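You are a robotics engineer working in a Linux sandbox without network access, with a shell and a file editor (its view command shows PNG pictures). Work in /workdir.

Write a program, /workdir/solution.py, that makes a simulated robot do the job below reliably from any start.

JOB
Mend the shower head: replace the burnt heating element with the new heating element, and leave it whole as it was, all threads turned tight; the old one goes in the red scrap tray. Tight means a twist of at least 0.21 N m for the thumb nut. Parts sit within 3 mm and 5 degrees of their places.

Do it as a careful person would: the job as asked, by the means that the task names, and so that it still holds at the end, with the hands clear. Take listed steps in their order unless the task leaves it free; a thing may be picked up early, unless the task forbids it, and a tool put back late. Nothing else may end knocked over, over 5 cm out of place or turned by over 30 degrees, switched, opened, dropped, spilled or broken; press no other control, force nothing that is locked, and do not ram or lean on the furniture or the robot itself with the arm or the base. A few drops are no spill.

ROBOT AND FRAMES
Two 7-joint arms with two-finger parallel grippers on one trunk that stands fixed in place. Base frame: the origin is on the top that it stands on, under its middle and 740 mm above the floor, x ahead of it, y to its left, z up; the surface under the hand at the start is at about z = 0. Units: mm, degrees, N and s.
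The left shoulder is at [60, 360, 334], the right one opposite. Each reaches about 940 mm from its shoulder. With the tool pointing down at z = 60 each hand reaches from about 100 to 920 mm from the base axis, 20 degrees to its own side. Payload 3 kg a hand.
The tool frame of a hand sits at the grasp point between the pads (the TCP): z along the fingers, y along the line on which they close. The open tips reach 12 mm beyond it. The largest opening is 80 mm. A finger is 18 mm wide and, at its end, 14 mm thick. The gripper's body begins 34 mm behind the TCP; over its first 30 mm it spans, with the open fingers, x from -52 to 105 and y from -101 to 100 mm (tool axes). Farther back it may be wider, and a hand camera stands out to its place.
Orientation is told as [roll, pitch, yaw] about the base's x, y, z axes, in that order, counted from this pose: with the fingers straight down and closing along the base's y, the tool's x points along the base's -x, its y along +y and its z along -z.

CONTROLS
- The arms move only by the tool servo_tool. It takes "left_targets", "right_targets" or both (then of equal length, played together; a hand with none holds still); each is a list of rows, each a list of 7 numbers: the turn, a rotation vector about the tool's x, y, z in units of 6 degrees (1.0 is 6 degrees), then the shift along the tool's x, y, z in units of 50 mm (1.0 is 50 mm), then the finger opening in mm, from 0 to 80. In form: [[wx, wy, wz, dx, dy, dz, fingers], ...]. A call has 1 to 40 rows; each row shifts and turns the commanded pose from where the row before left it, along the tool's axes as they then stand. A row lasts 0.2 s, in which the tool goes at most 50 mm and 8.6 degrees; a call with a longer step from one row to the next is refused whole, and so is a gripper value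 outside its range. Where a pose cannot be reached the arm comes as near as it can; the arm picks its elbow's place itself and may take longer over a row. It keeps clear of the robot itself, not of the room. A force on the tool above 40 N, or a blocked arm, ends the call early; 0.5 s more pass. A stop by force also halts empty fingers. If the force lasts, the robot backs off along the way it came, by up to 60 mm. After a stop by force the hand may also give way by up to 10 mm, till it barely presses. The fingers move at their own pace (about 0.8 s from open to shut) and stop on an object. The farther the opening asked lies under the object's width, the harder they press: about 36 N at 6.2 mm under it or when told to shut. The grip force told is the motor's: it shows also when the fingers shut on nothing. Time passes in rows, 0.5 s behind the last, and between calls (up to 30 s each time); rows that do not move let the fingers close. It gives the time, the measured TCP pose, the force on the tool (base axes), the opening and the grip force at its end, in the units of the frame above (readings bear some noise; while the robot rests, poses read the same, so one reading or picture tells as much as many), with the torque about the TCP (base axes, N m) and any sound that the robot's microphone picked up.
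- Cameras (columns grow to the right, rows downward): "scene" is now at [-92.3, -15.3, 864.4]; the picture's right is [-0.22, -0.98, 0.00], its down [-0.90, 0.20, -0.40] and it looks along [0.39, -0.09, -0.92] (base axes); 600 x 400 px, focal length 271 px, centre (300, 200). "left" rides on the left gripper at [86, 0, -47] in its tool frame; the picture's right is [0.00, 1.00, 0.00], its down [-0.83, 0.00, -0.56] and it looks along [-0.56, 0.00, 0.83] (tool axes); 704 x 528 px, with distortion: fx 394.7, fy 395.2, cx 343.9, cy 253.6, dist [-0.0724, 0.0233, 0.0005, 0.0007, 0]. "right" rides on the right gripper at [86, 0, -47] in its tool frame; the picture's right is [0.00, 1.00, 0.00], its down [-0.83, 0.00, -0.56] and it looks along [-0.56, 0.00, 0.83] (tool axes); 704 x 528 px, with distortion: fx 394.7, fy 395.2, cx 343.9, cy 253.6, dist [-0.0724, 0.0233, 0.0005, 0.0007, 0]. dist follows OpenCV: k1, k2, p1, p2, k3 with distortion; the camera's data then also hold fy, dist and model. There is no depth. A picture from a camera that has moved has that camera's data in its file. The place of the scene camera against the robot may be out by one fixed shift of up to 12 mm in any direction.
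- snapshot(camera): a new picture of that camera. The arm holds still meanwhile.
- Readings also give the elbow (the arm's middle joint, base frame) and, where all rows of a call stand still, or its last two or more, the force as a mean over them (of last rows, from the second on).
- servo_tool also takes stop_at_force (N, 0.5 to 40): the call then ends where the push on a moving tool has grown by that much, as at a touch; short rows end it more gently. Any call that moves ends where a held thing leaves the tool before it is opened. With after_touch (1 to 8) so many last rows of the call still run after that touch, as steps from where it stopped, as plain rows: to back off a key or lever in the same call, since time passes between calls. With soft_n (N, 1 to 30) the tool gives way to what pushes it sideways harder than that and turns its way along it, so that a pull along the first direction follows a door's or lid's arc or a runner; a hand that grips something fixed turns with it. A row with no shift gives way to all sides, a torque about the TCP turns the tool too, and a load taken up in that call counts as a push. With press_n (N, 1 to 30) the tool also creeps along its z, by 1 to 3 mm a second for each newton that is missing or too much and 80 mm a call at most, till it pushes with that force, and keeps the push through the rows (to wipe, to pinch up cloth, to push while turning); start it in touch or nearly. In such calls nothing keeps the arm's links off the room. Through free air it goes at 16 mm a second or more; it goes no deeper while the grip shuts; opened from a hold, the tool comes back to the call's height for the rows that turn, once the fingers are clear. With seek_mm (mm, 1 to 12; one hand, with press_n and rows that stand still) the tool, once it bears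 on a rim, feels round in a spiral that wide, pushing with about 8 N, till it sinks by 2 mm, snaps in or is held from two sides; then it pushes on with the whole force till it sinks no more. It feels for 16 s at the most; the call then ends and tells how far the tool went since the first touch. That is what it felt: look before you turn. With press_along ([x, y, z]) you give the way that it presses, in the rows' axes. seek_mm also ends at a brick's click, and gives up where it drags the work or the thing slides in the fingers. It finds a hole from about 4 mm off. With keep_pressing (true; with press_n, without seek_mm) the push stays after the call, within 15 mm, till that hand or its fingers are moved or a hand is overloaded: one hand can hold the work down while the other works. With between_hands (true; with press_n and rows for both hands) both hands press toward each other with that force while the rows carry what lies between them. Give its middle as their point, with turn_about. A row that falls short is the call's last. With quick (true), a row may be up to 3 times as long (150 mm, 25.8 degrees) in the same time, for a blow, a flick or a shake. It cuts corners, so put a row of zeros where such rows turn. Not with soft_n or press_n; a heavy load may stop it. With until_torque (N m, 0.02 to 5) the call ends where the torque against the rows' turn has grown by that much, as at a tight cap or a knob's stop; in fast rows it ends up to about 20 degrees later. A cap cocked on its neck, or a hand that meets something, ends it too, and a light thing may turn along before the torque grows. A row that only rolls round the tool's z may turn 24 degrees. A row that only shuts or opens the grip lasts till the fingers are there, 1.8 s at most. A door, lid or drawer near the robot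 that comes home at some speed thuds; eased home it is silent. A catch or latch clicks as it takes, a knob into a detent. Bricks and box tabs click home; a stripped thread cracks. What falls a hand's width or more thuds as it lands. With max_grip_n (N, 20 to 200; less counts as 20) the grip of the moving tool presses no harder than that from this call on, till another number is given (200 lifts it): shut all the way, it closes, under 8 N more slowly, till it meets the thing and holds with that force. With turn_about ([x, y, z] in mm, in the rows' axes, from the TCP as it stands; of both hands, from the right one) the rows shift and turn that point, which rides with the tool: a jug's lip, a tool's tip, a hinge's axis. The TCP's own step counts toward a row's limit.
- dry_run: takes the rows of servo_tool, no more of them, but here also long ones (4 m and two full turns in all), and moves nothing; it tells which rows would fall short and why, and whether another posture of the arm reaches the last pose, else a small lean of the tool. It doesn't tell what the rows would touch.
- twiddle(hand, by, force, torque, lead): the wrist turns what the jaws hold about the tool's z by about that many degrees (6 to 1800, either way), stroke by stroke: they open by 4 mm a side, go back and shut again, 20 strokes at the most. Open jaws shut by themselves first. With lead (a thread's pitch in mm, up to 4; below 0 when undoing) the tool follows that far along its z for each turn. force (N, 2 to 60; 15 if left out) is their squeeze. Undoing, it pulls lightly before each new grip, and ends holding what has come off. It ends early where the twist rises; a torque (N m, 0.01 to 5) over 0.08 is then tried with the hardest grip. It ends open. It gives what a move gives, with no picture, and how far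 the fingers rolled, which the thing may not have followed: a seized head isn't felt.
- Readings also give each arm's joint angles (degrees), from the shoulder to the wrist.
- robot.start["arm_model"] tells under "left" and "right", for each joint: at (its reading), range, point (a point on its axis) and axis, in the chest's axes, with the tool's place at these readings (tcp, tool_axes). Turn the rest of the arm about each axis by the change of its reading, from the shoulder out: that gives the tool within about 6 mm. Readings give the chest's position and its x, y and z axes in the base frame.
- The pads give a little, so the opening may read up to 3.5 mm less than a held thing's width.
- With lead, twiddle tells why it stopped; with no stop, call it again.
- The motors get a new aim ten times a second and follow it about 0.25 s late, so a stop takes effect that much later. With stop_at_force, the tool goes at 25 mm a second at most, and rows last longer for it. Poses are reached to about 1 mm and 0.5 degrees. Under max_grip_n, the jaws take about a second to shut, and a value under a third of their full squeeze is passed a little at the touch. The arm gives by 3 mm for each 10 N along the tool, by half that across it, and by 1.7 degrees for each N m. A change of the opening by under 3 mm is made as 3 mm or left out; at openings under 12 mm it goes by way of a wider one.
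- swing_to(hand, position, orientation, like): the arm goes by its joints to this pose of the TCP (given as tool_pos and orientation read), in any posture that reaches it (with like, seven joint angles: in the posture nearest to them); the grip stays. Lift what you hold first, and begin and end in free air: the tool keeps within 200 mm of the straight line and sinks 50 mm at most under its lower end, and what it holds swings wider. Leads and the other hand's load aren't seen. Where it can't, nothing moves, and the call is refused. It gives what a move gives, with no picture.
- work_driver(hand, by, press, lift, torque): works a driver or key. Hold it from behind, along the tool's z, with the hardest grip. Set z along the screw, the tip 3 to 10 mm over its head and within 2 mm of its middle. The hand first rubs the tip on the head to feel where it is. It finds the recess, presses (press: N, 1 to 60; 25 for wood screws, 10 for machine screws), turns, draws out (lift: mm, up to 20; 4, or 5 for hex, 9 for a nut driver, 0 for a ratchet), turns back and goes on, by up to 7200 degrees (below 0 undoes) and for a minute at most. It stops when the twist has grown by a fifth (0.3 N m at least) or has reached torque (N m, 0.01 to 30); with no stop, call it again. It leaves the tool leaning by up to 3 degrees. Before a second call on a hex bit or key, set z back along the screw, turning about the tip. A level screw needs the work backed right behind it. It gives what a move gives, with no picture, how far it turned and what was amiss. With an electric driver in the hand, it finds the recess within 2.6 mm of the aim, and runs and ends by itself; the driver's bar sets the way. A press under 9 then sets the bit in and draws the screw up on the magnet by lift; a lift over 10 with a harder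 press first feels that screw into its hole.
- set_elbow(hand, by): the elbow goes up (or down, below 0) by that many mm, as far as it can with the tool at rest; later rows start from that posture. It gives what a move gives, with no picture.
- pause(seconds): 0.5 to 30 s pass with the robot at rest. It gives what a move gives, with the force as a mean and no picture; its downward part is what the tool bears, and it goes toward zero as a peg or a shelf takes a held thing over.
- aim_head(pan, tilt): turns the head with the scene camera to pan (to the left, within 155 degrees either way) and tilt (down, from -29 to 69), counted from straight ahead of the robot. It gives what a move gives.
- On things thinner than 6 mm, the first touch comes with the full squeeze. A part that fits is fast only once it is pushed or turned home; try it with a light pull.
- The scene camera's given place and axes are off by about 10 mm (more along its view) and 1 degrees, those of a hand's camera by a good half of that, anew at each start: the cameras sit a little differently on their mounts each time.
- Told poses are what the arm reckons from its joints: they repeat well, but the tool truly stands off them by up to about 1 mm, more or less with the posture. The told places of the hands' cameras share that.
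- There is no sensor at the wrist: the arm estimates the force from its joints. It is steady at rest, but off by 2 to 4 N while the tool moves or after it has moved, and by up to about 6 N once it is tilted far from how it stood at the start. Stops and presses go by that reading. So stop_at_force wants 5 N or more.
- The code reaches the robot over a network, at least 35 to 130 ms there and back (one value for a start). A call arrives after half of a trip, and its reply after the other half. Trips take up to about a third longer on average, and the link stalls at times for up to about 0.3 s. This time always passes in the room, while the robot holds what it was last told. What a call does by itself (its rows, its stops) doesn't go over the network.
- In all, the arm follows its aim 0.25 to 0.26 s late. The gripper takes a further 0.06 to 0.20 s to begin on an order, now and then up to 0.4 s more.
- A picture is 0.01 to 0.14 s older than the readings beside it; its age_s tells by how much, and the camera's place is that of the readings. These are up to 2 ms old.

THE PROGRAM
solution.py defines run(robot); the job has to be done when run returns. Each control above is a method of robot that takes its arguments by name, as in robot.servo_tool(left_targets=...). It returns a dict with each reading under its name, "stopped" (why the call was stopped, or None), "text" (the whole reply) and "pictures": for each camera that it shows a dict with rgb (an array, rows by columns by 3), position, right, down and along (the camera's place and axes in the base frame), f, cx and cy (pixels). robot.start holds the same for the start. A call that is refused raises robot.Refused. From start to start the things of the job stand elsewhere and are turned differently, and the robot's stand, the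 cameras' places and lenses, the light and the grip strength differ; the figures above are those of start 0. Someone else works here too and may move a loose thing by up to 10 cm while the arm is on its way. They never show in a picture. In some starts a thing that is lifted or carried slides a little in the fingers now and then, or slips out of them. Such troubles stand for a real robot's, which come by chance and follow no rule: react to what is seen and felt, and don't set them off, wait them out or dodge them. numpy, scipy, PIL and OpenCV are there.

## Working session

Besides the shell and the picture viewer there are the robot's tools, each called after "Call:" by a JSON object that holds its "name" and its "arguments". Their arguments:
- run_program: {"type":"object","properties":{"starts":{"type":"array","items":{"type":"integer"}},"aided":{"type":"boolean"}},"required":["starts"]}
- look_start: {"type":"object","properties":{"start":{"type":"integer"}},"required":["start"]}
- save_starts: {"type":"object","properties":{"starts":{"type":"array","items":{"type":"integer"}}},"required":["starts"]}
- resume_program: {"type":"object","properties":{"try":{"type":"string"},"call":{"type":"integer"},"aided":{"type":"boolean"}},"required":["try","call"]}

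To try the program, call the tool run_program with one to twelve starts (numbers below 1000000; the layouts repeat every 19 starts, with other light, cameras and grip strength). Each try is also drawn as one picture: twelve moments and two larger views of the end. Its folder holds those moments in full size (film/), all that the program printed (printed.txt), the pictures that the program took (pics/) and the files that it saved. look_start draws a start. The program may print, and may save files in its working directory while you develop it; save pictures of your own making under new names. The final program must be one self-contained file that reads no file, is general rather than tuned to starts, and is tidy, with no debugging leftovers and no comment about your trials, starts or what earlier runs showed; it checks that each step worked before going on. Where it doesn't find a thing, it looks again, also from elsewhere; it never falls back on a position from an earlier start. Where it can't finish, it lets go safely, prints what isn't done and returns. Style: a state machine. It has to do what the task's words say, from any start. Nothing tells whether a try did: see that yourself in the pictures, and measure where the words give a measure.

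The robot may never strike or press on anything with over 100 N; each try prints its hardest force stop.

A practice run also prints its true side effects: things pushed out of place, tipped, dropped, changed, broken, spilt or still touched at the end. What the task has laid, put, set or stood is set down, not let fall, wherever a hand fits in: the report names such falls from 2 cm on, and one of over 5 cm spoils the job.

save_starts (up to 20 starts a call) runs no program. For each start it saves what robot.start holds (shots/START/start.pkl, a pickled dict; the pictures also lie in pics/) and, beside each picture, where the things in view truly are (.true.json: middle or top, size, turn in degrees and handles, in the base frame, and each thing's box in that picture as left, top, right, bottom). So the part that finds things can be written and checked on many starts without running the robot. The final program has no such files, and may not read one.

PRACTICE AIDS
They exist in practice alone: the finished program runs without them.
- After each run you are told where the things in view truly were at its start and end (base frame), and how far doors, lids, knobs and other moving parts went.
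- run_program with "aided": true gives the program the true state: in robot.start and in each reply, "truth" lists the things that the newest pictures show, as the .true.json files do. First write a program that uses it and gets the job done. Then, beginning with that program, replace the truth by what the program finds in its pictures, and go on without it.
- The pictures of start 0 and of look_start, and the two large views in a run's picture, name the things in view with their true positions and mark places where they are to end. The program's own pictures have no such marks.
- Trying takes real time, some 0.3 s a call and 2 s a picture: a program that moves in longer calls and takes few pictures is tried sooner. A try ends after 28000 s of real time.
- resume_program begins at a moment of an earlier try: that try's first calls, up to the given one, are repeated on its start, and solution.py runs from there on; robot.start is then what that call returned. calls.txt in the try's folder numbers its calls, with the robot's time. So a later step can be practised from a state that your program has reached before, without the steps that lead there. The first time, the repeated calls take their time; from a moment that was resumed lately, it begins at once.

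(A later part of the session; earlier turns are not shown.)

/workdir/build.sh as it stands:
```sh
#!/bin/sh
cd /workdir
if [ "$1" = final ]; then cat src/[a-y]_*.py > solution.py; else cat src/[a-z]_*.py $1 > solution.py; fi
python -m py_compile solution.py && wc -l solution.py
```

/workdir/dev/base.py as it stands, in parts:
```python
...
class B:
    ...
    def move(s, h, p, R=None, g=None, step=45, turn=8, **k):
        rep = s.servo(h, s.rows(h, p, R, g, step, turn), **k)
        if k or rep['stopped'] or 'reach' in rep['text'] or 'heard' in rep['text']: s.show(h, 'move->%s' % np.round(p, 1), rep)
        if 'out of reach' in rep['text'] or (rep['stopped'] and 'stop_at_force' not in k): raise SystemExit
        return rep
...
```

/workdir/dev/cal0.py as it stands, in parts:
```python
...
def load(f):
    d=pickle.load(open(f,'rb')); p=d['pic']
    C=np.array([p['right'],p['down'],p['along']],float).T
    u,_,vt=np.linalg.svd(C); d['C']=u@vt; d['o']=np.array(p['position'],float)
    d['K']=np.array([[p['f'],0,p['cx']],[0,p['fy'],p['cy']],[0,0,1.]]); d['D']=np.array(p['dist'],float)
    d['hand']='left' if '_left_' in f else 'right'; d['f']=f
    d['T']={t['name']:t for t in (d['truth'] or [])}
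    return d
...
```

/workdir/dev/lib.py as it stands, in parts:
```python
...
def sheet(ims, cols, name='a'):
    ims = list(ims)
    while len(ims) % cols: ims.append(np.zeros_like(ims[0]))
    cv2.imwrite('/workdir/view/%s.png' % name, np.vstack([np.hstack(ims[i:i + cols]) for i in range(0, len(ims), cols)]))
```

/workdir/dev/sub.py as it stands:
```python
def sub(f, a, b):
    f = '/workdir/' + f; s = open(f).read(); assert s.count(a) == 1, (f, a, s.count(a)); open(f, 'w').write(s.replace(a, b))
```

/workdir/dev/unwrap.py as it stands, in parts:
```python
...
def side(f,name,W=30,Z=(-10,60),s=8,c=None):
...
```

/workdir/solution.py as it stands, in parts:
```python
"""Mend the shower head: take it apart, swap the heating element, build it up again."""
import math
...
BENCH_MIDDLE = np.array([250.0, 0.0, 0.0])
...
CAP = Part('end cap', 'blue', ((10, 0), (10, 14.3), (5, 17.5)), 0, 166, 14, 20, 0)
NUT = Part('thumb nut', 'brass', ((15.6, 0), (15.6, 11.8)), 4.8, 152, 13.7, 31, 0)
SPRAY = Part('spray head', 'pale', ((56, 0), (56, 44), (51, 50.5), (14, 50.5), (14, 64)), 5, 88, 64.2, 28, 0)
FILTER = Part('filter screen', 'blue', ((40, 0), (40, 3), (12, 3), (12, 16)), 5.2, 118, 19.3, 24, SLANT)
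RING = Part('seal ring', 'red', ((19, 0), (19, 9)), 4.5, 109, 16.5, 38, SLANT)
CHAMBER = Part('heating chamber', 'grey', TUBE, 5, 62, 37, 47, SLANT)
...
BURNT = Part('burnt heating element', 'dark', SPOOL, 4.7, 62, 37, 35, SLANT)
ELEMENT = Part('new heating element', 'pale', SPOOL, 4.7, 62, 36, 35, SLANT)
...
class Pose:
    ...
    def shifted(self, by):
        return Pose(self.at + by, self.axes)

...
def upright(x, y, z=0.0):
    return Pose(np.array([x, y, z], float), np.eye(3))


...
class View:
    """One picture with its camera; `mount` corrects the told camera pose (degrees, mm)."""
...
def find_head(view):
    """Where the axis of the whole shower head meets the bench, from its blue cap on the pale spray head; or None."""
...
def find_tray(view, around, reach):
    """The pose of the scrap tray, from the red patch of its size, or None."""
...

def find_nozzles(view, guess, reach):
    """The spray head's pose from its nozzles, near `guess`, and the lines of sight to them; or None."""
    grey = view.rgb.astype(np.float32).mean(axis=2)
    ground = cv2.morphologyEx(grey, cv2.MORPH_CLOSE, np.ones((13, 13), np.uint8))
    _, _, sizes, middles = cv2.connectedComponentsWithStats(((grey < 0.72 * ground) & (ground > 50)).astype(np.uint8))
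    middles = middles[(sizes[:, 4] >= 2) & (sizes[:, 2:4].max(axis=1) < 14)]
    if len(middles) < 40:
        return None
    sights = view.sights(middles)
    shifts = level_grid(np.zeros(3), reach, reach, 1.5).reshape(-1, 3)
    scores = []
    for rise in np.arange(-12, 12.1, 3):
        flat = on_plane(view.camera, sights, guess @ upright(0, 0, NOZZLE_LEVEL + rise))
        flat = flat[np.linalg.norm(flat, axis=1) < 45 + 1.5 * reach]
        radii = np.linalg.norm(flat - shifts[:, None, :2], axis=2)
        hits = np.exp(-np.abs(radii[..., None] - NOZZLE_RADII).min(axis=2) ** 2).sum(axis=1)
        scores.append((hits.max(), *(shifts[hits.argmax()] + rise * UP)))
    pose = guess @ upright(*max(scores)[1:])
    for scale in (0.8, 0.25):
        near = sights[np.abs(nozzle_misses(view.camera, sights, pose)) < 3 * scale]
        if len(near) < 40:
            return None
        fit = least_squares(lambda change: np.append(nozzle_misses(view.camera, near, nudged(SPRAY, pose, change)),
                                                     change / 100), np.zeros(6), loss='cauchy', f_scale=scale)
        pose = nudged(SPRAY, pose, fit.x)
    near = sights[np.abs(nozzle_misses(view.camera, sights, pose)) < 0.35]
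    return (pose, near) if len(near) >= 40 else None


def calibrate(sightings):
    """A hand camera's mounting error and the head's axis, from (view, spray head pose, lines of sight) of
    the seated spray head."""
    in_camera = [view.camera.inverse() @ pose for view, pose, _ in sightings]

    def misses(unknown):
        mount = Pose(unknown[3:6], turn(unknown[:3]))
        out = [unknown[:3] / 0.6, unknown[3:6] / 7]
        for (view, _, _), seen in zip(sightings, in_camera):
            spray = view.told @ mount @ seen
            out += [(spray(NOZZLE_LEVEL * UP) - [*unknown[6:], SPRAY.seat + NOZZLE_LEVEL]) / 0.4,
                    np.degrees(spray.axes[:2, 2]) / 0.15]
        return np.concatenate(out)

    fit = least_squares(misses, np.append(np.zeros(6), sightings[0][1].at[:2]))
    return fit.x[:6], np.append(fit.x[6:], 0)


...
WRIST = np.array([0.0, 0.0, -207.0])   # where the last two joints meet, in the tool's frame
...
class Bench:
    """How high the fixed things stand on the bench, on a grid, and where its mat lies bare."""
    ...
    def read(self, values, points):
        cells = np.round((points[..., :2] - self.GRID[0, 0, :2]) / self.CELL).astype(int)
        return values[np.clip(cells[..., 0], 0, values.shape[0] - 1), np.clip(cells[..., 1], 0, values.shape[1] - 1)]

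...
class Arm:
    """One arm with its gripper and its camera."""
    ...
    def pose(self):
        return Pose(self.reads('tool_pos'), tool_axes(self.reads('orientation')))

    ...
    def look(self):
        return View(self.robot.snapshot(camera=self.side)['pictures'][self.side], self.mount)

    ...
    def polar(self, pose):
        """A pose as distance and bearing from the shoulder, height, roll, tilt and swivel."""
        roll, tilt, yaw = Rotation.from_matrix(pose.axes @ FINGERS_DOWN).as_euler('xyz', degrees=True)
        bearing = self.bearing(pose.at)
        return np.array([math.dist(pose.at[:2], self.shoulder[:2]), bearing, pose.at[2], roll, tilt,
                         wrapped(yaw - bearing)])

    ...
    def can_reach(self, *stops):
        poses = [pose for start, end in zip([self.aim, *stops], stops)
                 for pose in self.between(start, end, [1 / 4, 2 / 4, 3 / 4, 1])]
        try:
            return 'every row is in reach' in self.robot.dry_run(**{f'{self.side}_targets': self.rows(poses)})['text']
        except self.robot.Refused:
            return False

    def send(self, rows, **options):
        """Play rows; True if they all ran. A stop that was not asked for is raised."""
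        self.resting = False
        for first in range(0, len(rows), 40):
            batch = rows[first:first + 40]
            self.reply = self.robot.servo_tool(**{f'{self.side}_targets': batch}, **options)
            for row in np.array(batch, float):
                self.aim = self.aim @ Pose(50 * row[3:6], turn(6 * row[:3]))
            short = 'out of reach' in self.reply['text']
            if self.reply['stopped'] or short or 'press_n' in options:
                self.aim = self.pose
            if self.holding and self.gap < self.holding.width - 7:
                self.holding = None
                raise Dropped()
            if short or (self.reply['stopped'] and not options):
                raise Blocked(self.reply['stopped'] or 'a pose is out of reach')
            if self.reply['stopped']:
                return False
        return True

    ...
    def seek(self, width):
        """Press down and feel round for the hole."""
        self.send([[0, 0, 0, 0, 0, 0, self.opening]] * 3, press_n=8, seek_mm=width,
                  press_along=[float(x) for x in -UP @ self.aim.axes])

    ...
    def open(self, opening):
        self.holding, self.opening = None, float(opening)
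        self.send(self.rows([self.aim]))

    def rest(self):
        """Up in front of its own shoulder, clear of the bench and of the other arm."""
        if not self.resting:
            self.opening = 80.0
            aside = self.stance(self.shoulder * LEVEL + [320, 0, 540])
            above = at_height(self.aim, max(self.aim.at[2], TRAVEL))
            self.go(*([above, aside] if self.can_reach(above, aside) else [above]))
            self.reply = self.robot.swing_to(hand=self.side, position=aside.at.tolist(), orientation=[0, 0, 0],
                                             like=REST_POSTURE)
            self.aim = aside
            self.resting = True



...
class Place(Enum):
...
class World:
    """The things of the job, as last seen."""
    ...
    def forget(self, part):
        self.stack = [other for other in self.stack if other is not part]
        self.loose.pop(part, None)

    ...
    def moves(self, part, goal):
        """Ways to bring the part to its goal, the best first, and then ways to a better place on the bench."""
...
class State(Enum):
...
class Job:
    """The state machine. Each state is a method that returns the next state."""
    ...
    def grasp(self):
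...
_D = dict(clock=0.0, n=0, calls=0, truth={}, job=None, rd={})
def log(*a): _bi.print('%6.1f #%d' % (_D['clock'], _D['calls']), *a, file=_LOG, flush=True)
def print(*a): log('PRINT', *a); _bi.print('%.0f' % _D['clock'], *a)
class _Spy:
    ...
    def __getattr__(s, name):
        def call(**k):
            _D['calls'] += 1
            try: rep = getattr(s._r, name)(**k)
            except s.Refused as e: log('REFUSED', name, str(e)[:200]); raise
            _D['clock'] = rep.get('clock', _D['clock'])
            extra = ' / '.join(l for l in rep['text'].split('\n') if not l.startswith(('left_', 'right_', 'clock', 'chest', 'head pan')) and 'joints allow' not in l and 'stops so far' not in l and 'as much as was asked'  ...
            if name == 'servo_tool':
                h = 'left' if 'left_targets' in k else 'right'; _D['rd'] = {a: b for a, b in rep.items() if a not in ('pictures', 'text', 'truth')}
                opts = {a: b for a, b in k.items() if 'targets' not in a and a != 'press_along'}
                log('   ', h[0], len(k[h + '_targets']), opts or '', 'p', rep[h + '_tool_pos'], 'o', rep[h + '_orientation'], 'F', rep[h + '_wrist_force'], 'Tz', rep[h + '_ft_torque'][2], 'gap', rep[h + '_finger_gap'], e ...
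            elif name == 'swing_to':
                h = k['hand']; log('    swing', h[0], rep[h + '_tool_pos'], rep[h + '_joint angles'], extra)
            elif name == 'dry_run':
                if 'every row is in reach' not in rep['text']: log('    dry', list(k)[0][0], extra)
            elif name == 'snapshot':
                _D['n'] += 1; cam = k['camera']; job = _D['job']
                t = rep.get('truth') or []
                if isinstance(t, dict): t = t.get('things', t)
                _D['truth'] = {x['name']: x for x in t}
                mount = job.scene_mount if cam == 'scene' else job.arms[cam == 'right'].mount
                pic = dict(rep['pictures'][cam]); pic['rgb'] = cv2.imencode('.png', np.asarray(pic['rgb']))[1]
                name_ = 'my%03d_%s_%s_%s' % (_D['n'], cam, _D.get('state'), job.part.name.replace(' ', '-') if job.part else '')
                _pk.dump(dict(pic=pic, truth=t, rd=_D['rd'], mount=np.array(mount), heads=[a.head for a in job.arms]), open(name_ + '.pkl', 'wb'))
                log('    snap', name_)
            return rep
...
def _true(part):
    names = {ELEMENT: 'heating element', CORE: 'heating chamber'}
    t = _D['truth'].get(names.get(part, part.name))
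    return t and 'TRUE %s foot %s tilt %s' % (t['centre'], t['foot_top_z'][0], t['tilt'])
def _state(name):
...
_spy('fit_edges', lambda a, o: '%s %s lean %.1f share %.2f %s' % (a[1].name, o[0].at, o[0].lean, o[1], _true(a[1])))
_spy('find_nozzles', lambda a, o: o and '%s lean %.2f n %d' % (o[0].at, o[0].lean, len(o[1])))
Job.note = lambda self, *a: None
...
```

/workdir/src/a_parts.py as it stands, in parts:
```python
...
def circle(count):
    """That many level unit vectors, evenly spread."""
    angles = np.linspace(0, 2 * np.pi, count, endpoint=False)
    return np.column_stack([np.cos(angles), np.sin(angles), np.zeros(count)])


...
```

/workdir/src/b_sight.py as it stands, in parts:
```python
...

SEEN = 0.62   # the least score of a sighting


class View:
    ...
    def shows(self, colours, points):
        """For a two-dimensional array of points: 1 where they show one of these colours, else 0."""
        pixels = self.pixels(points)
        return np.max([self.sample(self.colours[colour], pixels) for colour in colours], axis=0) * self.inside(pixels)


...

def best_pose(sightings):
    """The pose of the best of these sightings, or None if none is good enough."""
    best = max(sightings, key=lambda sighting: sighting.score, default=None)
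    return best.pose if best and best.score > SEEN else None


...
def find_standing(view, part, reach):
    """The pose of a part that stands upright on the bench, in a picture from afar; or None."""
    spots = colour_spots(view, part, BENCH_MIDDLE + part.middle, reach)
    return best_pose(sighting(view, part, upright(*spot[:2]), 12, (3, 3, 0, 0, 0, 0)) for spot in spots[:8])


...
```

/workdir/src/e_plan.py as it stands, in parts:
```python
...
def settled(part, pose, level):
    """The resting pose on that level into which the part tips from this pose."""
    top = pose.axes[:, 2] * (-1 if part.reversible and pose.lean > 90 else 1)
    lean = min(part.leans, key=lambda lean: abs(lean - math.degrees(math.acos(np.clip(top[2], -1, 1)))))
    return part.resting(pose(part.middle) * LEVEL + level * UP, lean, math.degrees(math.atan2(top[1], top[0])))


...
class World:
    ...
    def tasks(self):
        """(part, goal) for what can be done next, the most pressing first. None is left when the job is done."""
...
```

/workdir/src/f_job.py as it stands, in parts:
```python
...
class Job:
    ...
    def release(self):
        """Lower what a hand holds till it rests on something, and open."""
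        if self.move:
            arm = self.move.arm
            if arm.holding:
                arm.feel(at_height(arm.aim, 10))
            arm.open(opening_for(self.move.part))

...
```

```bash
cd /workdir; cat > src/z_debug.py <<'EOF'


# ------------------------------------------------------------------ DEBUG (not part of the final file)
import pickle as _pk, builtins as _bi, traceback as _tb, io as _io, zlib as _zl, base64 as _b64, time as _tm
np.set_printoptions(suppress=True, linewidth=200, precision=1)
_LOG = open('log.txt', 'w')
_D = dict(clock=0.0, n=0, calls=0, truth={}, job=None, rd={}, saved={}, resume=None)
_PARTS = {p.name: p for p in (CAP, NUT, SPRAY, FILTER, RING, CHAMBER, BURNT, ELEMENT)}
def log(*a): _bi.print('%6.1f #%d' % (_D['clock'], _D['calls']), *a, file=_LOG, flush=True)
def print(*a): log('PRINT', *a); _bi.print('%.0f' % _D['clock'], *a)
class _Spy:
    def __init__(s, robot): s._r = robot; s.start = robot.start; s.Refused = robot.Refused
    def __getattr__(s, name):
        def call(**k):
            _D['calls'] += 1
            try: rep = getattr(s._r, name)(**k)
            except s.Refused as e: log('REFUSED', name, str(e)[:200]); raise
            _D['clock'] = rep.get('clock', _D['clock'])
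            extra = ' / '.join(l for l in rep['text'].split('\n') if not l.startswith(('left_', 'right_', 'clock', 'chest', 'head pan')) and 'joints allow' not in l and 'stops so far' not in l and 'as much as was asked' not in l)[:160]
            if name == 'servo_tool':
                h = 'left' if 'left_targets' in k else 'right'; _D['rd'] = {a: b for a, b in rep.items() if a not in ('pictures', 'text', 'truth')}
                opts = {a: b for a, b in k.items() if 'targets' not in a and a != 'press_along'}
                log('   ', h[0], len(k[h + '_targets']), opts or '', 'p', rep[h + '_tool_pos'], 'o', rep[h + '_orientation'], 'F', rep[h + '_wrist_force'], 'Tz', rep[h + '_ft_torque'][2], 'gap', rep[h + '_finger_gap'], extra)
            elif name == 'swing_to':
                h = k['hand']; log('    swing', h[0], rep[h + '_tool_pos'], rep[h + '_joint angles'], extra)
            elif name == 'dry_run':
                if 'every row is in reach' not in rep['text']: log('    dry', list(k)[0][0], extra)
            elif name == 'snapshot':
                _D['n'] += 1; cam = k['camera']; job = _D['job']
                t = rep.get('truth') or []
                if isinstance(t, dict): t = t.get('things', t)
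                _D['truth'] = {x['name']: x for x in t}
                mount = job.scene_mount if cam == 'scene' else job.arms[cam == 'right'].mount
                pic = dict(rep['pictures'][cam]); pic['rgb'] = cv2.imencode('.png', np.asarray(pic['rgb']))[1]
                name_ = 'my%03d_%s_%s_%s' % (_D['n'], cam, _D.get('state'), job.move.part.name.replace(' ', '-') if job.move else '')
                _pk.dump(dict(pic=pic, truth=t, rd=_D['rd'], mount=np.array(mount), heads=[a.head for a in job.arms]), open(name_ + '.pkl', 'wb'))
                log('    snap', name_)
            return rep
        return call
def _true(part):
    t = _D['truth'].get({ELEMENT: 'heating element'}.get(part, part.name))
    return t and 'TRUE %s foot %s tilt %s' % (t['centre'], t['foot_top_z'][0], t['tilt'])
class _P(_pk.Pickler):
    def persistent_id(s, o):
        if isinstance(o, Part): return ('part', o.name)
        if isinstance(o, _Spy): return ('robot',)
        if isinstance(o, Enum): return ('enum', type(o).__name__, o.name)
        if isinstance(o, type) and globals().get(o.__name__) is o and o.__module__ == __name__: return ('cls', o.__name__)
        if isinstance(o, Bench): return ('bench',)
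        if isinstance(o, dict) and 'text' in o: return ('reply', {a: b for a, b in o.items() if a not in ('pictures', 'truth', 'text')})
def _save(job, name):
    b = _io.BytesIO(); _P(b, 4).dump(job)
    with open('states.pk', 'ab') as f:
        if job.world and _D.get('bench') is not job.world.bench:
            _D['bench'] = job.world.bench; _pk.dump(('bench', 0, _zl.compress(_pk.dumps(job.world.bench.__dict__))), f)
        _pk.dump((name, _D['calls'], b.getvalue()), f)
def _load(robot, blob):
    name, calls, data, bench = _pk.loads(_b64.b64decode(blob))
    class U(_pk.Unpickler):
        def persistent_load(s, i):
            if i[0] == 'part': return _PARTS[i[1]]
            if i[0] == 'robot': return robot
            if i[0] == 'enum': return globals()[i[1]][i[2]]
            if i[0] == 'cls': return globals()[i[1]]
            if i[0] == 'reply': return dict(i[1], text='')
            b = Bench.__new__(Bench); b.__dict__.update(_pk.loads(_zl.decompress(bench))); return b
    _D['calls'] = calls
    return U(_io.BytesIO(data)).load(), State[name.upper()]
def _state(name):
    f = getattr(Job, name)
    def g(self):
        if _D['resume']:
            s, _D['resume'] = _D['resume'], None
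            return s
        _D['state'] = name; _D['job'] = self; log(name.upper(), self.move.part.name if self.move else '')
        _save(self, name); t0 = _tm.process_time()
        nxt = f(self)
        if name == 'choose' and nxt is State.APPROACH:
            m = self.move; log('  move', m.part.name, m.goal.name, m.arm.side, m.grasp.at, m.arm.polar(m.grasp)[4:], '->', m.release.at, m.arm.polar(m.release)[4:], 'cost %d cpu %.1f' % (m.cost, _tm.process_time() - t0))
        if name == 'calibrate': log('  cal', self.rough_head, [(a.mount.round(2).tolist(), a.head) for a in self.arms])
        return nxt
    setattr(Job, name, g)
for _s in State:
    if _s is not State.END: _state(_s.name.lower())
def _spy(name, fmt):
    f = globals()[name]
    def g(*a, **k):
        out = f(*a, **k); log('  ', name, fmt(a, out)); return out
    globals()[name] = g
_spy('find_nozzles', lambda a, o: o and '%s lean %.2f n %d' % (o[0].at, o[0].lean, len(o[1])))
_sighting, _best = sighting, best_pose
def sighting(view, part, *a):
    _D['part'] = part
    return _sighting(view, part, *a)
def best_pose(sightings, *a):
    S = list(sightings); part = _D.get('part'); shown = []
    for s in sorted(S, key=lambda s: -s.score):
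        if len(shown) < 2 and all(math.dist(s.pose.at, o.pose.at) > 3 for o in shown): shown.append(s)
    log('   best', part and part.name, ' | '.join('%s lean %.0f %.2f(%.2f %.2f %.2f)' % (s.pose(part.middle), s.pose.lean, s.score, s.share, s.within, s.outside) for s in shown), part and _true(part))
    return _best(S, *a)
_BLOB = None
def run(robot):
    try:
        if _BLOB:
            job, _D['resume'] = _load(_Spy(robot), _BLOB); job.run()
        else: Job(_Spy(robot)).run()
    except Exception: print(_tb.format_exc()[-900:])
EOF
cat > dev/resume.py <<'EOF'
#!/usr/bin/env python
# resume.py RUN START [clock-or-state-index]: without index lists states; with call number builds solution.py resuming there
import sys, pickle, base64, os
f = open('/workdir/runs/%s_start%s/states.pk' % tuple(sys.argv[1:3]), 'rb'); S = []; bench = None
try:
    while True:
        n, c, d = pickle.load(f)
        if n == 'bench': bench = d
        else: S.append((n, c, d, bench))
except EOFError: pass
if len(sys.argv) < 4: print(' '.join('%s:%d' % s[:2] for s in S)); sys.exit()
s = [s for s in S if s[1] == int(sys.argv[3])][0]
open('/tmp/blob.py', 'w').write('_BLOB = %r\n' % base64.b64encode(pickle.dumps(s)) + (open(sys.argv[4]).read() if len(sys.argv) > 4 else ''))
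print('resume at', s[:2]); os.system('/workdir/build.sh /tmp/blob.py')
EOF
chmod +x dev/resume.py
cat > dev/t5.py <<'EOF'
exec(open('dev/lib.py').read())
import json,time,types,sys
ims=[]
for k in ([int(a) for a in sys.argv[1:]] or range(19)):
    st=pickle.load(open('shots/%d/start.pkl'%k,'rb')); v=View(st['pictures']['scene']); t0=time.time()
    tr={t['name']:t for t in json.load(open('shots/%d/pics/000_scene.true.json'%k))['things']}
    rb=types.SimpleNamespace(start=st); arms=[Arm(rb,'left'),Arm(rb,'right')]
    H=np.array(tr['spray head']['centre'])*[1,1,0]
    v.camera=v.camera.shifted(H-find_head(v))
    el=upright(*tr['heating element']['centre'][:2]); tray=find_tray(v,BENCH_MIDDLE,550)
    b=Bench(v,H,[(el.at,18),(tray.at,70)],[a.shoulder for a in arms])
    w=World(arms,b,H,tray); w.loose[ELEMENT]=el; out=[]
    im=np.dstack([np.clip(b.furniture+b.robot,0,255),np.clip(b.elbow_room*4,0,90),v.shows(['mat'],b.GRID)*40]).astype(np.uint8)[::-1,::-1].copy()
    px=lambda p:(int((800-p[1])/4),int((800-p[0])/4))
    cv2.circle(im,px(el.at),4,(0,255,255),-1); cv2.circle(im,px(tray.at),13,(0,0,255),-1)
    while (tasks:=w.tasks()) and len(out)<22:
        for part,goal in tasks:
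            m=next(w.moves(part,goal),None)
            if m: break
        if not m: out.append('NONE '+tasks[0][0].name); break
        out.append('%s%s%s %d'%(m.arm.side[0].upper(),part.name.split()[-1][:2],'*'*(m.goal is not goal)+'!'*((part,goal)!=tasks[0]),m.cost))
        w.forget(part)
        if m.goal is Place.ROD: w.stack+=(part,)
        else: w.loose[part]=settled(part,m.put,0); cv2.circle(im,px(m.release.at),int(part.radius/4),(255,255,255),-1)
        t=m.grasp if part is ELEMENT else m.release
        if goal is not Place.ROD or part is ELEMENT: cv2.line(im,px(t.at),px(t(WRIST if part.tilt else [0,60,0])),(255,0,255) if m.arm.side=='left' else (255,255,0))
    print(k,*out,round(time.time()-t0,1),sep='|')
    ims.append(im)
sheet(ims,4)
EOF
./build.sh; python dev/t5.py
```

```text
1539 solution.py
0|Lca 274|Lnu 191|Rhe 209|Rsc 356|Lri 225|Lch 184|Rel 305|Rel 269|Lch 181|Lri 225|Rsc 338|Rhe 209|Lnu 188|Lca 274|4.1
1|Rca 237|Rnu 170|Rhe 466|Lsc 346|Lri 226|Lch 167|Rel 321|Rel 309|Lch 167|Lri 213|Lsc 343|Rhe 466|Rnu 167|Rca 234|4.0
2|Rca 372|Lnu 285|Rhe 579|Rsc 378|Rri 312|Lch 193|Rel 400|Lel 501|Lch 187|Rri 312|Rsc 375|Rhe 579|Lnu 285|Rca 372|3.8
3|Rca 322|Lnu 286|Lhe 637|Rsc 330|Rri 285|Lch 193|Rel 362|Rel 578|Lch 187|Rri 285|Rsc 330|Lhe 631|Lnu 283|Rca 316|3.8
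4|Rca 299|Lnu 258|Rhe 212|Lsc 230|Lri 202|Lch 176|Rel 312|Rel 327|Lch 176|Lri 196|Lsc 230|Rhe 212|Lnu 252|Rca 293|4.1
5|Lca 306|Lnu 285|Rhe 602|Rsc 353|Rri 312|Lch 193|Rel 370|Rel 283|Lch 187|Rri 312|Rsc 353|Rhe 602|Lnu 285|Lca 306|4.4
6|Lca 330|Lnu 357|Lhe 341|Lsc 332|Rri 170|Rch 167|Rel 294|Lel 366|Rch 167|Rri 170|Lsc 332|Lhe 341|Lnu 357|Lca 240|3.4
7|Rca 206|Rnu 191|Rhe 537|Lsc 312|Rri 245|Lch 170|Rel 341|Rel 366|Lch 170|Rri 245|Lsc 307|Rhe 537|Rnu 191|Rca 206|4.0
8|Lca 206|Lnu 189|Lhe 355|Lsc 309|Rri 178|Rch 170|Rel 302|Rel 359|Rch 170|Rri 172|Lsc 303|Lhe 355|Lnu 189|Lca 206|3.6
9|Lca 360|Lnu 285|Rhe 587|Rsc 330|Rri 247|Lch 193|Lel 378|Lel 387|Lch 187|Rri 244|Rsc 330|Rhe 581|Lnu 282|Lca 450|3.9
10|Lca 258|Rnu 221|Rhe 209|Rsc 334|Lri 202|Lch 176|Rel 309|Rel 315|Lch 176|Lri 196|Rsc 334|Rhe 203|Rnu 215|Lca 252|4.3
11|Rca 275|Rnu 164|Rhe 635|Lsc 467|Lri 327|Lch 186|Lel 323|Rel 313|Lch 183|Lri 327|Lsc 467|Rhe 635|Rnu 164|Rca 275|3.7
12|Lca 315|Lnu 250|Lhe 484|Rsc 350|Rri 188|Rch 170|Rel 299|Rel 451|Rch 170|Rri 188|Rsc 350|Lhe 484|Lnu 250|Lca 309|3.0
13|Rca 215|Lnu 179|Rhe 499|Lsc 276|Rri 221|Rch 197|Rel 314|Lel 368|Rch 191|Rri 218|Lsc 276|Rhe 499|Lnu 179|Rca 212|4.1
14|Lca 246|Lnu 215|Lhe 393|Lsc 223|Rri 188|Rch 197|Rel 313|Lel 303|Rch 191|Rri 188|Lsc 223|Lhe 393|Lnu 209|Lca 243|4.5
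15|Lca 237|Lnu 210|Lhe 503|Rsc 313|Rri 164|Rch 173|Rel 298|Rel 343|Rch 173|Rri 164|Rsc 313|Lhe 503|Lnu 210|Lca 237|3.3
16|Lca 272|Lnu 244|Lhe 493|Lsc 333|Rri 260|Lch 209|Lel 365|Rel 199|Lch 209|Rri 260|Lsc 333|Lhe 493|Lnu 238|Lca 272|5.0
17|Rca 235|Lnu 191|Rhe 493|Lsc 331|Rri 247|Lch 184|Rel 317|Rel 360|Lch 181|Rri 247|Lsc 331|Rhe 493|Lnu 188|Rca 385|3.8
18|Lca 232|Lnu 179|Lhe 393|Lsc 276|Rri 197|Rch 230|Rel 308|Rel 245|Rch 227|Rri 191|Lsc 276|Lhe 393|Lnu 179|Lca 199|4.3
```

```bash
cd /workdir; wc -l src/*; python - <<'EOF'
exec(open('dev/sub.py').read())
sub('src/b_sight.py','''def best_pose(sightings):
    """The pose of the best of these sightings, or None if none is good enough."""
    best = max(sightings, key=lambda sighting: sighting.score, default=None)
    return best.pose if best and best.score > SEEN else None''','''def best_pose(sightings, least=SEEN):
    """The pose of the best of these sightings, or None if none is good enough."""
    best = max(sightings, key=lambda sighting: sighting.score, default=None)
    return best.pose if best and best.score > least else None''')
sub('src/b_sight.py','''    return best_pose(sighting(view, part, upright(*spot[:2]), 12, (3, 3, 0, 0, 0, 0)) for spot in spots[:8])''','''    return best_pose((sighting(view, part, upright(*spot[:2]), 12, (3, 3, 0, 0, 0, 0)) for spot in spots[:8]), SEEN_AFAR)''')
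sub('src/b_sight.py','''SEEN = 0.62   # the least score of a sighting
''','''SEEN = 0.62       # the least score of a sighting
SEEN_AFAR = 0.9   # the same for the scene camera, whose few pixels match by chance more often
''')
EOF
./build.sh
```

```text
  131 src/a_parts.py
  335 src/b_sight.py
   95 src/c_room.py
  188 src/d_arm.py
  298 src/e_plan.py
  385 src/f_job.py
  107 src/z_debug.py
 1539 total
1540 solution.py
```

Call:
{"name": "run_program", "arguments": {"starts": [5,2], "aided": true}}

```text
start 5: the program ran to its end; ended at 607 s after 346 calls; force stops 0; side effects: none; picture: runs/033_start5/film.png
truly, at the start (base frame, mm): heating element middle [302.0, 185.0, 21.0], turned -169.0 degrees; spray head middle [220.0, 40.0, 120.0], turned -90.0 degrees; thumb nut middle [220.0, 40.0, 158.0], turned -90.0 degrees; end cap middle [220.0, 40.0, 175.0], turned -90.0 degrees; scrap top [270.0, -260.0, 4.0], turned -90.0 degrees; putty tin middle [590.0, -480.0, 146.0], turned -90.0 degrees; shower leaflet middle [537.0, 51.0, 133.0], turned -92.0 degrees; washer tin middle [590.0, 500.0, 159.0], turned -90.0 degrees
truly, at the end (base frame, mm): heating element middle [220.0, 40.0, 83.0], turned 132.0 degrees; heating chamber middle [220.0, 39.0, 86.0], turned -71.0 degrees; seal ring middle [70.0, -120.0, 5.0], turned -34.0 degrees; filter screen middle [250.0, 321.0, 8.0], turned 157.0 degrees; spray head middle [410.0, -420.0, 32.0], turned -168.0 degrees; thumb nut middle [209.0, -139.0, 6.0], turned -36.0 degrees; end cap middle [310.0, -140.0, 9.0], turned -75.0 degrees; burnt heating element middle [263.0, -266.0, 25.0], turned -130.0 degrees; scrap top [270.0, -260.0, 4.0], turned -90.0 degrees
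551 heating chamber: it is not where it was put
586 heating chamber: it is not where it was
607 no hand can get at the heating chamber
607 Given up: no hand can get at the heating chamber.
607 Not in the head: heating chamber, seal ring, filter screen, spray head, thumb nut, end cap

start 2: the program ran to its end; ended at 577 s after 371 calls; force stops 0; side effects: none; picture: runs/033_start2/film.png
truly, at the start (base frame, mm): heating element middle [328.0, 359.0, 21.0], turned -144.0 degrees; spray head middle [220.0, 40.0, 120.0], turned -90.0 degrees; thumb nut middle [220.0, 40.0, 158.0], turned -90.0 degrees; end cap middle [220.0, 40.0, 175.0], turned -90.0 degrees; scrap top [270.0, -260.0, 4.0], turned -90.0 degrees; washer tin middle [590.0, 500.0, 159.0], turned -90.0 degrees; shower leaflet middle [501.0, 31.0, 133.0], turned -88.0 degrees; grease tin middle [590.0, 630.0, 139.0], turned -90.0 degrees; putty tin middle [590.0, -480.0, 146.0], turned -90.0 degrees
truly, at the end (base frame, mm): heating element middle [328.0, 359.0, 21.0], turned -144.0 degrees; heating chamber middle [218.0, 39.0, 151.0], turned -107.0 degrees; seal ring middle [226.0, 198.0, 5.0], turned -92.0 degrees; filter screen middle [331.0, 539.0, 8.0], turned 86.0 degrees; spray head middle [409.0, -379.0, 32.0], turned -161.0 degrees; thumb nut middle [229.0, -141.0, 6.0], turned -34.0 degrees; end cap middle [310.0, -140.0, 9.0], turned -60.0 degrees; burnt heating element middle [221.0, 40.0, 83.0], turned -88.0 degrees; scrap top [270.0, -260.0, 4.0], turned -90.0 degrees
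381 heating chamber: the fingers shut to 34 mm
400 heating chamber: the fingers shut to 33 mm
419 heating chamber: the fingers shut to 33 mm
439 heating chamber: the fingers shut to 34 mm
458 heating chamber: the fingers shut to 34 mm
476 heating chamber: the fingers shut to 32 mm
490 heating chamber: the fingers met something on the way down
503 heating chamber: the fingers met something on the way down
517 heating chamber: the fingers met something on the way down
538 heating chamber: the fingers shut to 34 mm
544 no hand can get at the heating chamber
552 heating chamber: the fingers met something on the way down
570 heating chamber: the fingers shut to 34 mm
578 Given up: heating chamber: the fingers shut to 34 mm.
578 Not done: the burnt element is still in the shower head.
578 Not in the head: new heating element, seal ring, filter screen, spray head, thumb nut, end cap
```

```bash
cd /workdir; grep -h "best" runs/033_start5/log.txt | cut -c1-230; echo; dev/lg 033 2 320 385 230
```

```text
  50.7 #39    best new heating element [297.5 181.9  21. ] lean 0 1.09(0.72 0.80 0.05) | [ 524.4 -519.9   21. ] lean 0 0.74(0.50 0.83 0.35) TRUE [302.0, 185.0, 21.0] foot 0.0 tilt 0
  84.2 #53    best end cap [ 309.9 -139.8    8.9] lean 0 1.24(0.64 1.00 0.00) | [ 310.1 -139.4   10. ] lean 90 0.83(0.37 0.94 0.00) TRUE [310.0, -140.0, 9.0] foot 0.0 tilt 0
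 232.0 #129    best thumb nut [ 209.4 -138.7    5.9] lean 0 1.06(0.46 1.00 0.00) | [ 204.2 -130.8   15.6] lean 90 0.64(0.26 0.84 0.06) TRUE [209.0, -139.0, 6.0] foot 0.0 tilt 0
 277.3 #148    best spray head [ 409.3 -418.7   32. ] lean 0 1.06(0.48 0.96 0.00) | [ 380.6 -420.9   56. ] lean 90 0.66(0.30 0.72 0.00) TRUE [410.0, -420.0, 32.0] foot 0.0 tilt 0
 318.4 #167    best filter screen [249.3 321.8   8. ] lean 0 1.21(0.62 0.97 0.00) | [249.5 322.    8. ] lean 180 0.78(0.30 0.96 0.00) TRUE [250.0, 321.0, 8.0] foot 0.0 tilt 0
 361.9 #206    best seal ring [  69.4 -120.1    4.5] lean 0 1.38(0.78 1.00 0.00) | [  69.6 -120.5   19. ] lean 90 0.61(0.23 0.84 0.09) TRUE [70.0, -120.0, 5.0] foot 0.0 tilt 0
 404.6 #227    best heating chamber [ 151.  -199.3   23.5] lean 0 1.20(0.60 1.00 0.00) | [ 151.1 -199.4   23.5] lean 180 0.93(0.43 1.00 0.00) TRUE [151.0, -200.0, 24.0] foot 0.0 tilt 0
 447.4 #246    best burnt heating element [ 262.3 -265.    25. ] lean 0 1.41(0.81 1.00 0.00) | [ 286.8 -331.9   21.5] lean 90 0.58(0.33 0.52 0.02) TRUE [263.0, -266.0, 25.0] foot 4.0 tilt 0
 459.3 #254    best new heating element [302.1 186.   21. ] lean 0 1.41(0.81 1.00 0.00) | [300.8 189.7  17.5] lean 90 0.65(0.35 0.61 0.01) TRUE [302.0, 185.0, 21.0] foot 0.0 tilt 0
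 498.5 #268    best new heating element [219.2  41.   82.8] lean 0 0.65(0.54 0.98 0.96) | [221.   41.  170.8] lean 0 0.47(0.23 0.89 0.41) TRUE [220.0, 40.0, 83.0] foot 62.0 tilt 0
 511.9 #282    best heating chamber [ 151.4 -199.6   23.5] lean 0 1.21(0.61 1.00 0.00) | [ 151.4 -199.8   23.5] lean 180 1.01(0.51 1.00 0.00) TRUE [151.0, -200.0, 24.0] foot 0.0 tilt 0
 551.0 #296    best heating chamber [219.5  39.9  85.8] lean 0 0.61(0.58 0.82 0.95) | [220.2  40.7 147.9] lean 1 0.58(0.36 0.89 0.45) TRUE [220.0, 39.0, 86.0] foot 62.0 tilt 0
 562.0 #305    best heating chamber [166.4 233.1  23.5] lean 90 0.59(0.26 0.94 0.26) | [171.8 233.9  23.5] lean 90 0.59(0.16 0.99 0.12) TRUE [220.0, 39.0, 86.0] foot 62.0 tilt 0
 564.2 #308    best heating chamber [110.1 181.3  23.5] lean 90 0.57(0.29 0.88 0.31) | [293.3  53.3  23.5] lean 90 0.50(0.30 0.71 0.31) TRUE [220.0, 39.0, 86.0] foot 62.0 tilt 0
 573.1 #315    best heating chamber [  96.5 -675.2   23.5] lean 90 0.80(0.53 1.00 0.46) | [  96.4 -675.3   23.5] lean 90 0.68(0.47 1.00 0.56) TRUE [220.0, 39.0, 86.0] foot 62.0 tilt 0
 586.0 #331    best heating chamber [  99.6 -686.2   23.5] lean 90 0.61(0.29 0.88 0.23) | [  87.8 -683.8   23.5] lean 90 0.57(0.28 0.76 0.37) TRUE [220.0, 39.0, 86.0] foot 62.0 tilt 0
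 599.3 #340    best heating chamber [166.  231.2  23.5] lean 90 0.58(0.26 0.88 0.24) | [168.6 235.6  23.5] lean 0 0.53(0.19 0.95 0.28) TRUE [220.0, 39.0, 86.0] foot 62.0 tilt 0
 601.4 #343    best heating chamber [290.   54.1  23.5] lean 90 0.64(0.37 0.85 0.31) | [111.1 184.5  23.5] lean 90 0.59(0.29 0.85 0.26) TRUE [220.0, 39.0, 86.0] foot 62.0 tilt 0

 320.0 #179 l 1 p [331.0,540.7,18.2] o [0.0,47.1,108.5] F [-0.1,0.9,0.2] Tz 0.14 gap 40.6 
 321.8 #180 l 6 p [330.3,540.7,92.6] o [-0.1,46.9,108.5] F [-0.5,0.4,0.2] Tz 0.0 gap 40.6 
 321.8 #181 best filter screen [332. 538.6 8. ] lean 0 1.30(0.71 0.98 0.00) | [332.2 539.2 8. ] lean 180 0.81(0.33 0.96 0.00) TRUE [331.0,539.0,8.0] foot 0.0 tilt 0
 321.8 #181 LOOK_ROUND filter screen
 323.5 #182 l 5 p [329.9,540.8,225.2] o [-0.1,46.9,108.6] F [0.4,1.7,0.6] Tz -0.07 gap 40.6 
 327.7 #184 l 17 p [379.0,359.0,540.4] o [0.2,0.0,-0.1] F [-1.3,-1.1,-1.9] Tz -0.04 gap 80.0 
 328.5 #185 swing l [380.4,360.3,540.1] [0.1,-40.4,0.0,124.9,-0.2,95.5,0.1] 
 328.5 #186 CHOOSE 
 328.5 #187 move seal ring BENCH right [221.3 39.7 125.5] [47. 0.] -> [230. 200. 16.5] [ 47. -15.] cost 297 cpu 0.5
 328.5 #187 APPROACH seal ring
 334.4 #188 r 21 p [220.8,40.1,200.2] o [0.1,47.1,67.8] F [-1.8,-0.4,-0.1] Tz 0.14 gap 55.1 
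 334.4 #188 GRASP seal ring
 338.4 #189 r 17 {'saf': 10} p [220.9,39.7,136.0] o [0.1,47.1,67.8] F [-2.2,-1.5,0.1] Tz 0.09 gap 55.1 
 340.1 #190 r 6 {'saf': 10} p [220.4,40.1,126.2] o [0.1,47.1,67.8] F [-3.0,-1.2,0.6] Tz 0.2 gap 55.1 
 341.1 #191 r 1 {'max_grip_n': 200} p [220.5,40.1,126.1] o [0.1,47.1,67.8] F [-3.0,-1.2,0.4] Tz 0.2 gap 35.7 
 341.1 #191 CARRY seal ring
 342.9 #192 r 6 p [220.7,39.8,137.7] o [0.1,47.1,67.8] F [-1.3,-1.9,-1.6] Tz -0.18 gap 35.7 
 344.7 #193 r 6 p [221.0,40.1,206.8] o [0.1,47.1,67.8] F [-2.4,-1.0,-1.4] Tz 0.09 gap 35.7 
 346.6 #194 r 7 p [229.4,199.9,206.7] o [0.3,47.2,58.5] F [-1.9,-0.7,0.5] Tz -0.04 gap 35.1 
 346.6 #194 SET_DOWN seal ring
 355.2 #195 r 40 {'saf': 8} p [228.8,200.3,47.6] o [0.3,47.2,58.5] F [-1.5,0.4,0.3] Tz -0.04 gap 35.1 
 356.6 #196 r 4 {'saf': 8} p [229.5,200.6,32.0] o [0.3,47.2,58.5] F [-2.0,-1.3,-0.4] Tz 0.01 gap 35.1 
 358.4 #197 r 14 {'saf': 6.0} p [229.4,200.5,24.4] o [0.3,47.2,58.5] F [-3.6,-1.7,0.8] Tz 0.16 gap 35.1 
 358.4 #197 LET_GO seal ring
 359.6 #198 r 1 p [229.4,200.6,24.4] o [0.3,47.2,58.5] F [-3.5,-1.3,0.0] Tz 0.17 gap 55.1 
 361.4 #199 r 6 p [229.1,200.6,99.4] o [0.3,47.2,58.4] F [-4.1,-1.0,-0.9] Tz 0.17 gap 55.1 
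 361.4 #200 best seal ring [227.8 197. 4.5] lean 0 1.39(0.79 1.00 0.00) | [228.2 197.3 19. ] lean 90 0.74(0.31 0.94 0.09) TRUE [226.0,198.0,5.0] foot 0.0 tilt 0
 361.4 #200 LOOK_ROUND seal ring
 363.2 #201 r 5 p [228.3,200.2,225.8] o [0.3,47.1,58.4] F [-2.8,-0.1,-1.5] Tz 0.17 gap 55.1 
 368.0 #203 r 21 p [378.2,-360.8,539.1] o [0.3,-0.3,0.0] F [0.5,0.2,-1.4] Tz 0.0 gap 80.0 
 368.8 #204 swing r [380.2,-360.1,539.8] [0.4,-40.6,-0.4,125.1,0.0,95.2,0.1] 
 368.8 #205 CHOOSE 
 368.8 #206 move heating chamber BENCH left [221.3 39.7 99. ] [47. 15.] -> [ 130. -100. 37.] [47. 30.] cost 193 cpu 0.2
 368.8 #206 APPROACH heating chamber
 373.9 #207 l 19 p [221.0,41.0,173.0] o [-0.1,47.2,-48.2] F [-1.8,-1.6,-1.0] Tz 0.24 gap 64.1 
 373.9 #207 GRASP heating chamber
 377.9 #208 l 17 {'saf': 10} p [222.0,41.0,108.4] o [-0.1,47.2,-48.2] F [-2.1,-1.7,0.4] Tz 0.21 gap 64.1 
 379.6 #209 l 6 {'saf': 10} p [222.1,40.6,98.5] o [-0.1,47.2,-48.2] F [-1.5,-2.3,-2.3] Tz 0.17 gap 64.1 
 380.8 #210 l 1 {'max_grip_n': 200} p [221.5,40.1,98.3] o [-0.2,47.2,-48.3] F [-2.9,-4.1,-0.9] Tz 0.15 gap 34.2 
 380.8 #210 PRINT heating chamber: the fingers shut to 34 mm
 380.8 #210 BACK_OFF heating chamber
 381.8 #211 l 1 p [221.3,41.3,98.6] o [-0.2,47.2,-48.3] F [-1.2,-1.6,-1.0] Tz 0.16 gap 64.1 
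 381.8 #211 LOOK_ROUND heating chamber
 383.4 #212 l 5 p [221.8,40.5,224.9] o [-0.2,47.1,-48.4] F [-1.5,-1.1,-1.0] Tz 0.04 gap 64.1 
```

```bash
cd /workdir; dev/lg 033 5 322 365 200; ls runs/033_start2/*.pkl | sed -n 14,24p; ls runs/033_start2/film; cat dev/m.py
```

```text
 325.8 #170 r 25 p [377.8,-359.5,541.3] o [-0.3,0.1,-0.4] F [0.6,0.4,1.4] Tz -0.1 gap 80.0 
 326.8 #171 swing r [379.7,-359.8,540.3] [0.4,-40.4,-0.1,124.8,-0.4,95.7,0.2] 
 326.8 #172 CHOOSE 
 326.8 #173 dry r right hand would fall short: row 20,21,22,23,24 (row 20: the arm would meet the other arm; short by 43.0 mm and 4.0 degrees; no clear posture reaches the la
 326.8 #175 dry r right hand would fall short: row 19,20,21,22,23,24 (row 19: the arm would meet the other arm; short by 28.0 mm and 3.0 degrees; no clear posture reaches th
 326.8 #177 dry r right hand would fall short: row 20,21,22,23,24 (row 20: the arm would meet the other arm; short by 32.0 mm and 1.0 degrees; no clear posture reaches the la
 326.8 #179 dry r right hand would fall short: row 18,19,20,21,22,23,24 (row 18: the arm would meet the other arm; short by 9.0 mm and 3.0 degrees; no clear posture reaches
 326.8 #181 dry r right hand would fall short: row 20,22,23,24 (row 20: the arm would meet the other arm; short by 31.0 mm and 0.0 degrees; no clear posture reaches the last p
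 326.8 #183 dry l left hand would fall short: row 20,21,22,23,24 (row 20: the arm would meet the robot's body; short by 4.0 mm and 1.0 degrees; no clear posture reaches the l
 326.8 #185 dry l left hand would fall short: row 19,20,21,22,23,24 (row 19: the arm would meet the other arm; short by 39.0 mm and 3.0 degrees; no clear posture reaches the
 326.8 #187 dry l left hand would fall short: row 20,21,22,23,24 (row 20: the arm would meet the robot's body; short by 23.0 mm and 10.0 degrees; no clear posture reaches the
 326.8 #189 dry l left hand would fall short: row 19,20,21,22,23,24 (row 19: the arm would meet the other arm; short by 67.0 mm and 13.0 degrees; no clear posture reaches th
 326.8 #191 dry l left hand would fall short: row 20,21,22,23,24 (row 20: the arm would meet the other arm; short by 74.0 mm and 2.0 degrees; no clear posture reaches the las
 326.8 #193 move seal ring BENCH left [219.6 40.7 125.5] [47. 0.] -> [ 70. -120. 16.5] [47. 75.] cost 264 cpu 1.0
 326.8 #193 APPROACH seal ring
 333.6 #194 l 19 p [218.6,40.0,200.8] o [0.1,46.9,-63.4] F [-2.2,0.0,0.8] Tz 0.05 gap 55.0 
 333.6 #194 GRASP seal ring
 337.5 #195 l 17 {'saf': 10} p [218.5,39.5,136.3] o [0.1,46.8,-63.4] F [-2.0,0.2,1.3] Tz 0.06 gap 55.0 
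 339.3 #196 l 6 {'saf': 10} p [218.4,39.3,126.7] o [0.1,46.9,-63.4] F [-2.7,0.0,-0.7] Tz 0.01 gap 55.0 
 341.0 #197 l 1 {'max_grip_n': 200} p [219.3,39.7,126.7] o [0.5,46.9,-63.1] F [1.2,2.8,0.2] Tz 0.02 gap 34.2 
 341.0 #197 CARRY seal ring
 342.7 #198 l 6 p [219.1,40.0,137.6] o [0.4,46.9,-63.1] F [2.2,4.2,-2.3] Tz 0.25 gap 34.2 
 344.5 #199 l 6 p [218.3,39.4,207.7] o [-0.2,46.8,-63.7] F [-2.0,0.6,0.5] Tz 0.07 gap 34.2 
 346.8 #200 l 9 p [70.3,-120.2,207.1] o [0.0,47.0,-13.6] F [-1.1,0.7,0.3] Tz 0.43 gap 34.2 
 346.8 #200 SET_DOWN seal ring
 355.4 #201 l 40 {'saf': 8} p [70.0,-121.2,48.6] o [0.0,47.0,-13.7] F [-1.0,-1.4,0.4] Tz 0.46 gap 34.2 
 356.7 #202 l 4 {'saf': 8} p [70.0,-121.3,33.3] o [0.0,47.0,-13.7] F [-1.5,0.8,0.4] Tz 0.5 gap 34.2 
 359.2 #203 l 14 {'saf': 6.0} p [69.7,-120.7,18.6] o [0.0,47.0,-13.7] F [-2.9,-0.4,-0.3] Tz 0.3 gap 34.2 
 359.2 #203 LET_GO seal ring
 360.1 #204 l 1 p [69.6,-120.7,18.5] o [0.0,47.0,-13.7] F [-2.9,-0.8,-0.7] Tz 0.3 gap 55.4 
 361.9 #205 l 6 p [70.6,-120.6,94.0] o [0.0,47.0,-13.6] F [-2.3,-0.8,0.5] Tz 0.22 gap 55.4 
 361.9 #206 best seal ring [ 69.4 -120.1 4.5] lean 0 1.38(0.78 1.00 0.00) | [ 69.6 -120.5 19. ] lean 90 0.61(0.23 0.84 0.09) TRUE [70.0,-120.0,5.0] foot 0.0 tilt 0
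 361.9 #206 LOOK_ROUND seal ring
 363.7 #207 l 5 p [70.6,-119.9,224.9] o [0.0,46.9,-13.6] F [-2.5,-0.5,-0.4] Tz 0.38 gap 55.4 
runs/033_start2/my014_scene_look_round_.pkl
runs/033_start2/my015_right_let_go_spray-head.pkl
runs/033_start2/my016_scene_look_round_.pkl
runs/033_start2/my017_left_let_go_filter-screen.pkl
runs/033_start2/my018_scene_look_round_.pkl
runs/033_start2/my019_right_let_go_seal-ring.pkl
runs/033_start2/my020_scene_look_round_.pkl
runs/033_start2/my021_scene_look_round_.pkl
runs/033_start2/my022_scene_look_round_.pkl
runs/033_start2/my023_scene_look_round_.pkl
runs/033_start2/my024_scene_look_round_.pkl
00_0s.png
01_34s.png
02_71s.png
03_94s.png
04_132s.png
05_189s.png
06_252s.png
07_347s.png
08_446s.png
09_496s.png
10_544s.png
11_577s.png
#!/usr/bin/env python3
"""mosaic: m.py out cols scale file...   (pkl or png; hand pictures are turned upright)"""
import sys, pickle, cv2, numpy as np, os
out, cols, sc = sys.argv[1], int(sys.argv[2]), float(sys.argv[3])
ims=[]
import glob
items=[]
for f in sys.argv[4:]:
    crop=None
    if '@' in f: f,c=f.split('@'); crop=[int(v) for v in c.split(',')]
    items+=[(g,crop) for g in sorted(glob.glob(f))]
for f,crop in items:
    if f.endswith('.pkl'):
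        im=pickle.load(open(f,'rb'))['pic']['rgb']
        im=np.ascontiguousarray((im if im.ndim==3 else cv2.imdecode(im,1))[:,:,::-1])
    else: im=cv2.imread(f)
    if im.shape[1]==704: im=cv2.rotate(im,cv2.ROTATE_180)
    if crop: im=im[crop[1]:crop[3],crop[0]:crop[2]]
    im=cv2.resize(im,None,fx=sc,fy=sc,interpolation=cv2.INTER_CUBIC if sc>1 else cv2.INTER_AREA)
    cv2.putText(im,os.path.basename(f)[:-4],(4,14),0,0.45,(255,255,0),1)
    ims.append(im)
h=max(i.shape[0] for i in ims); w=max(i.shape[1] for i in ims)
ims=[cv2.copyMakeBorder(i,0,h-i.shape[0],0,w-i.shape[1],0) for i in ims]
while len(ims)%cols: ims.append(np.zeros_like(ims[0]))
cv2.imwrite('/workdir/view/'+out+'.png',np.vstack([np.hstack(ims[i:i+cols]) for i in range(0,len(ims),cols)]))
```

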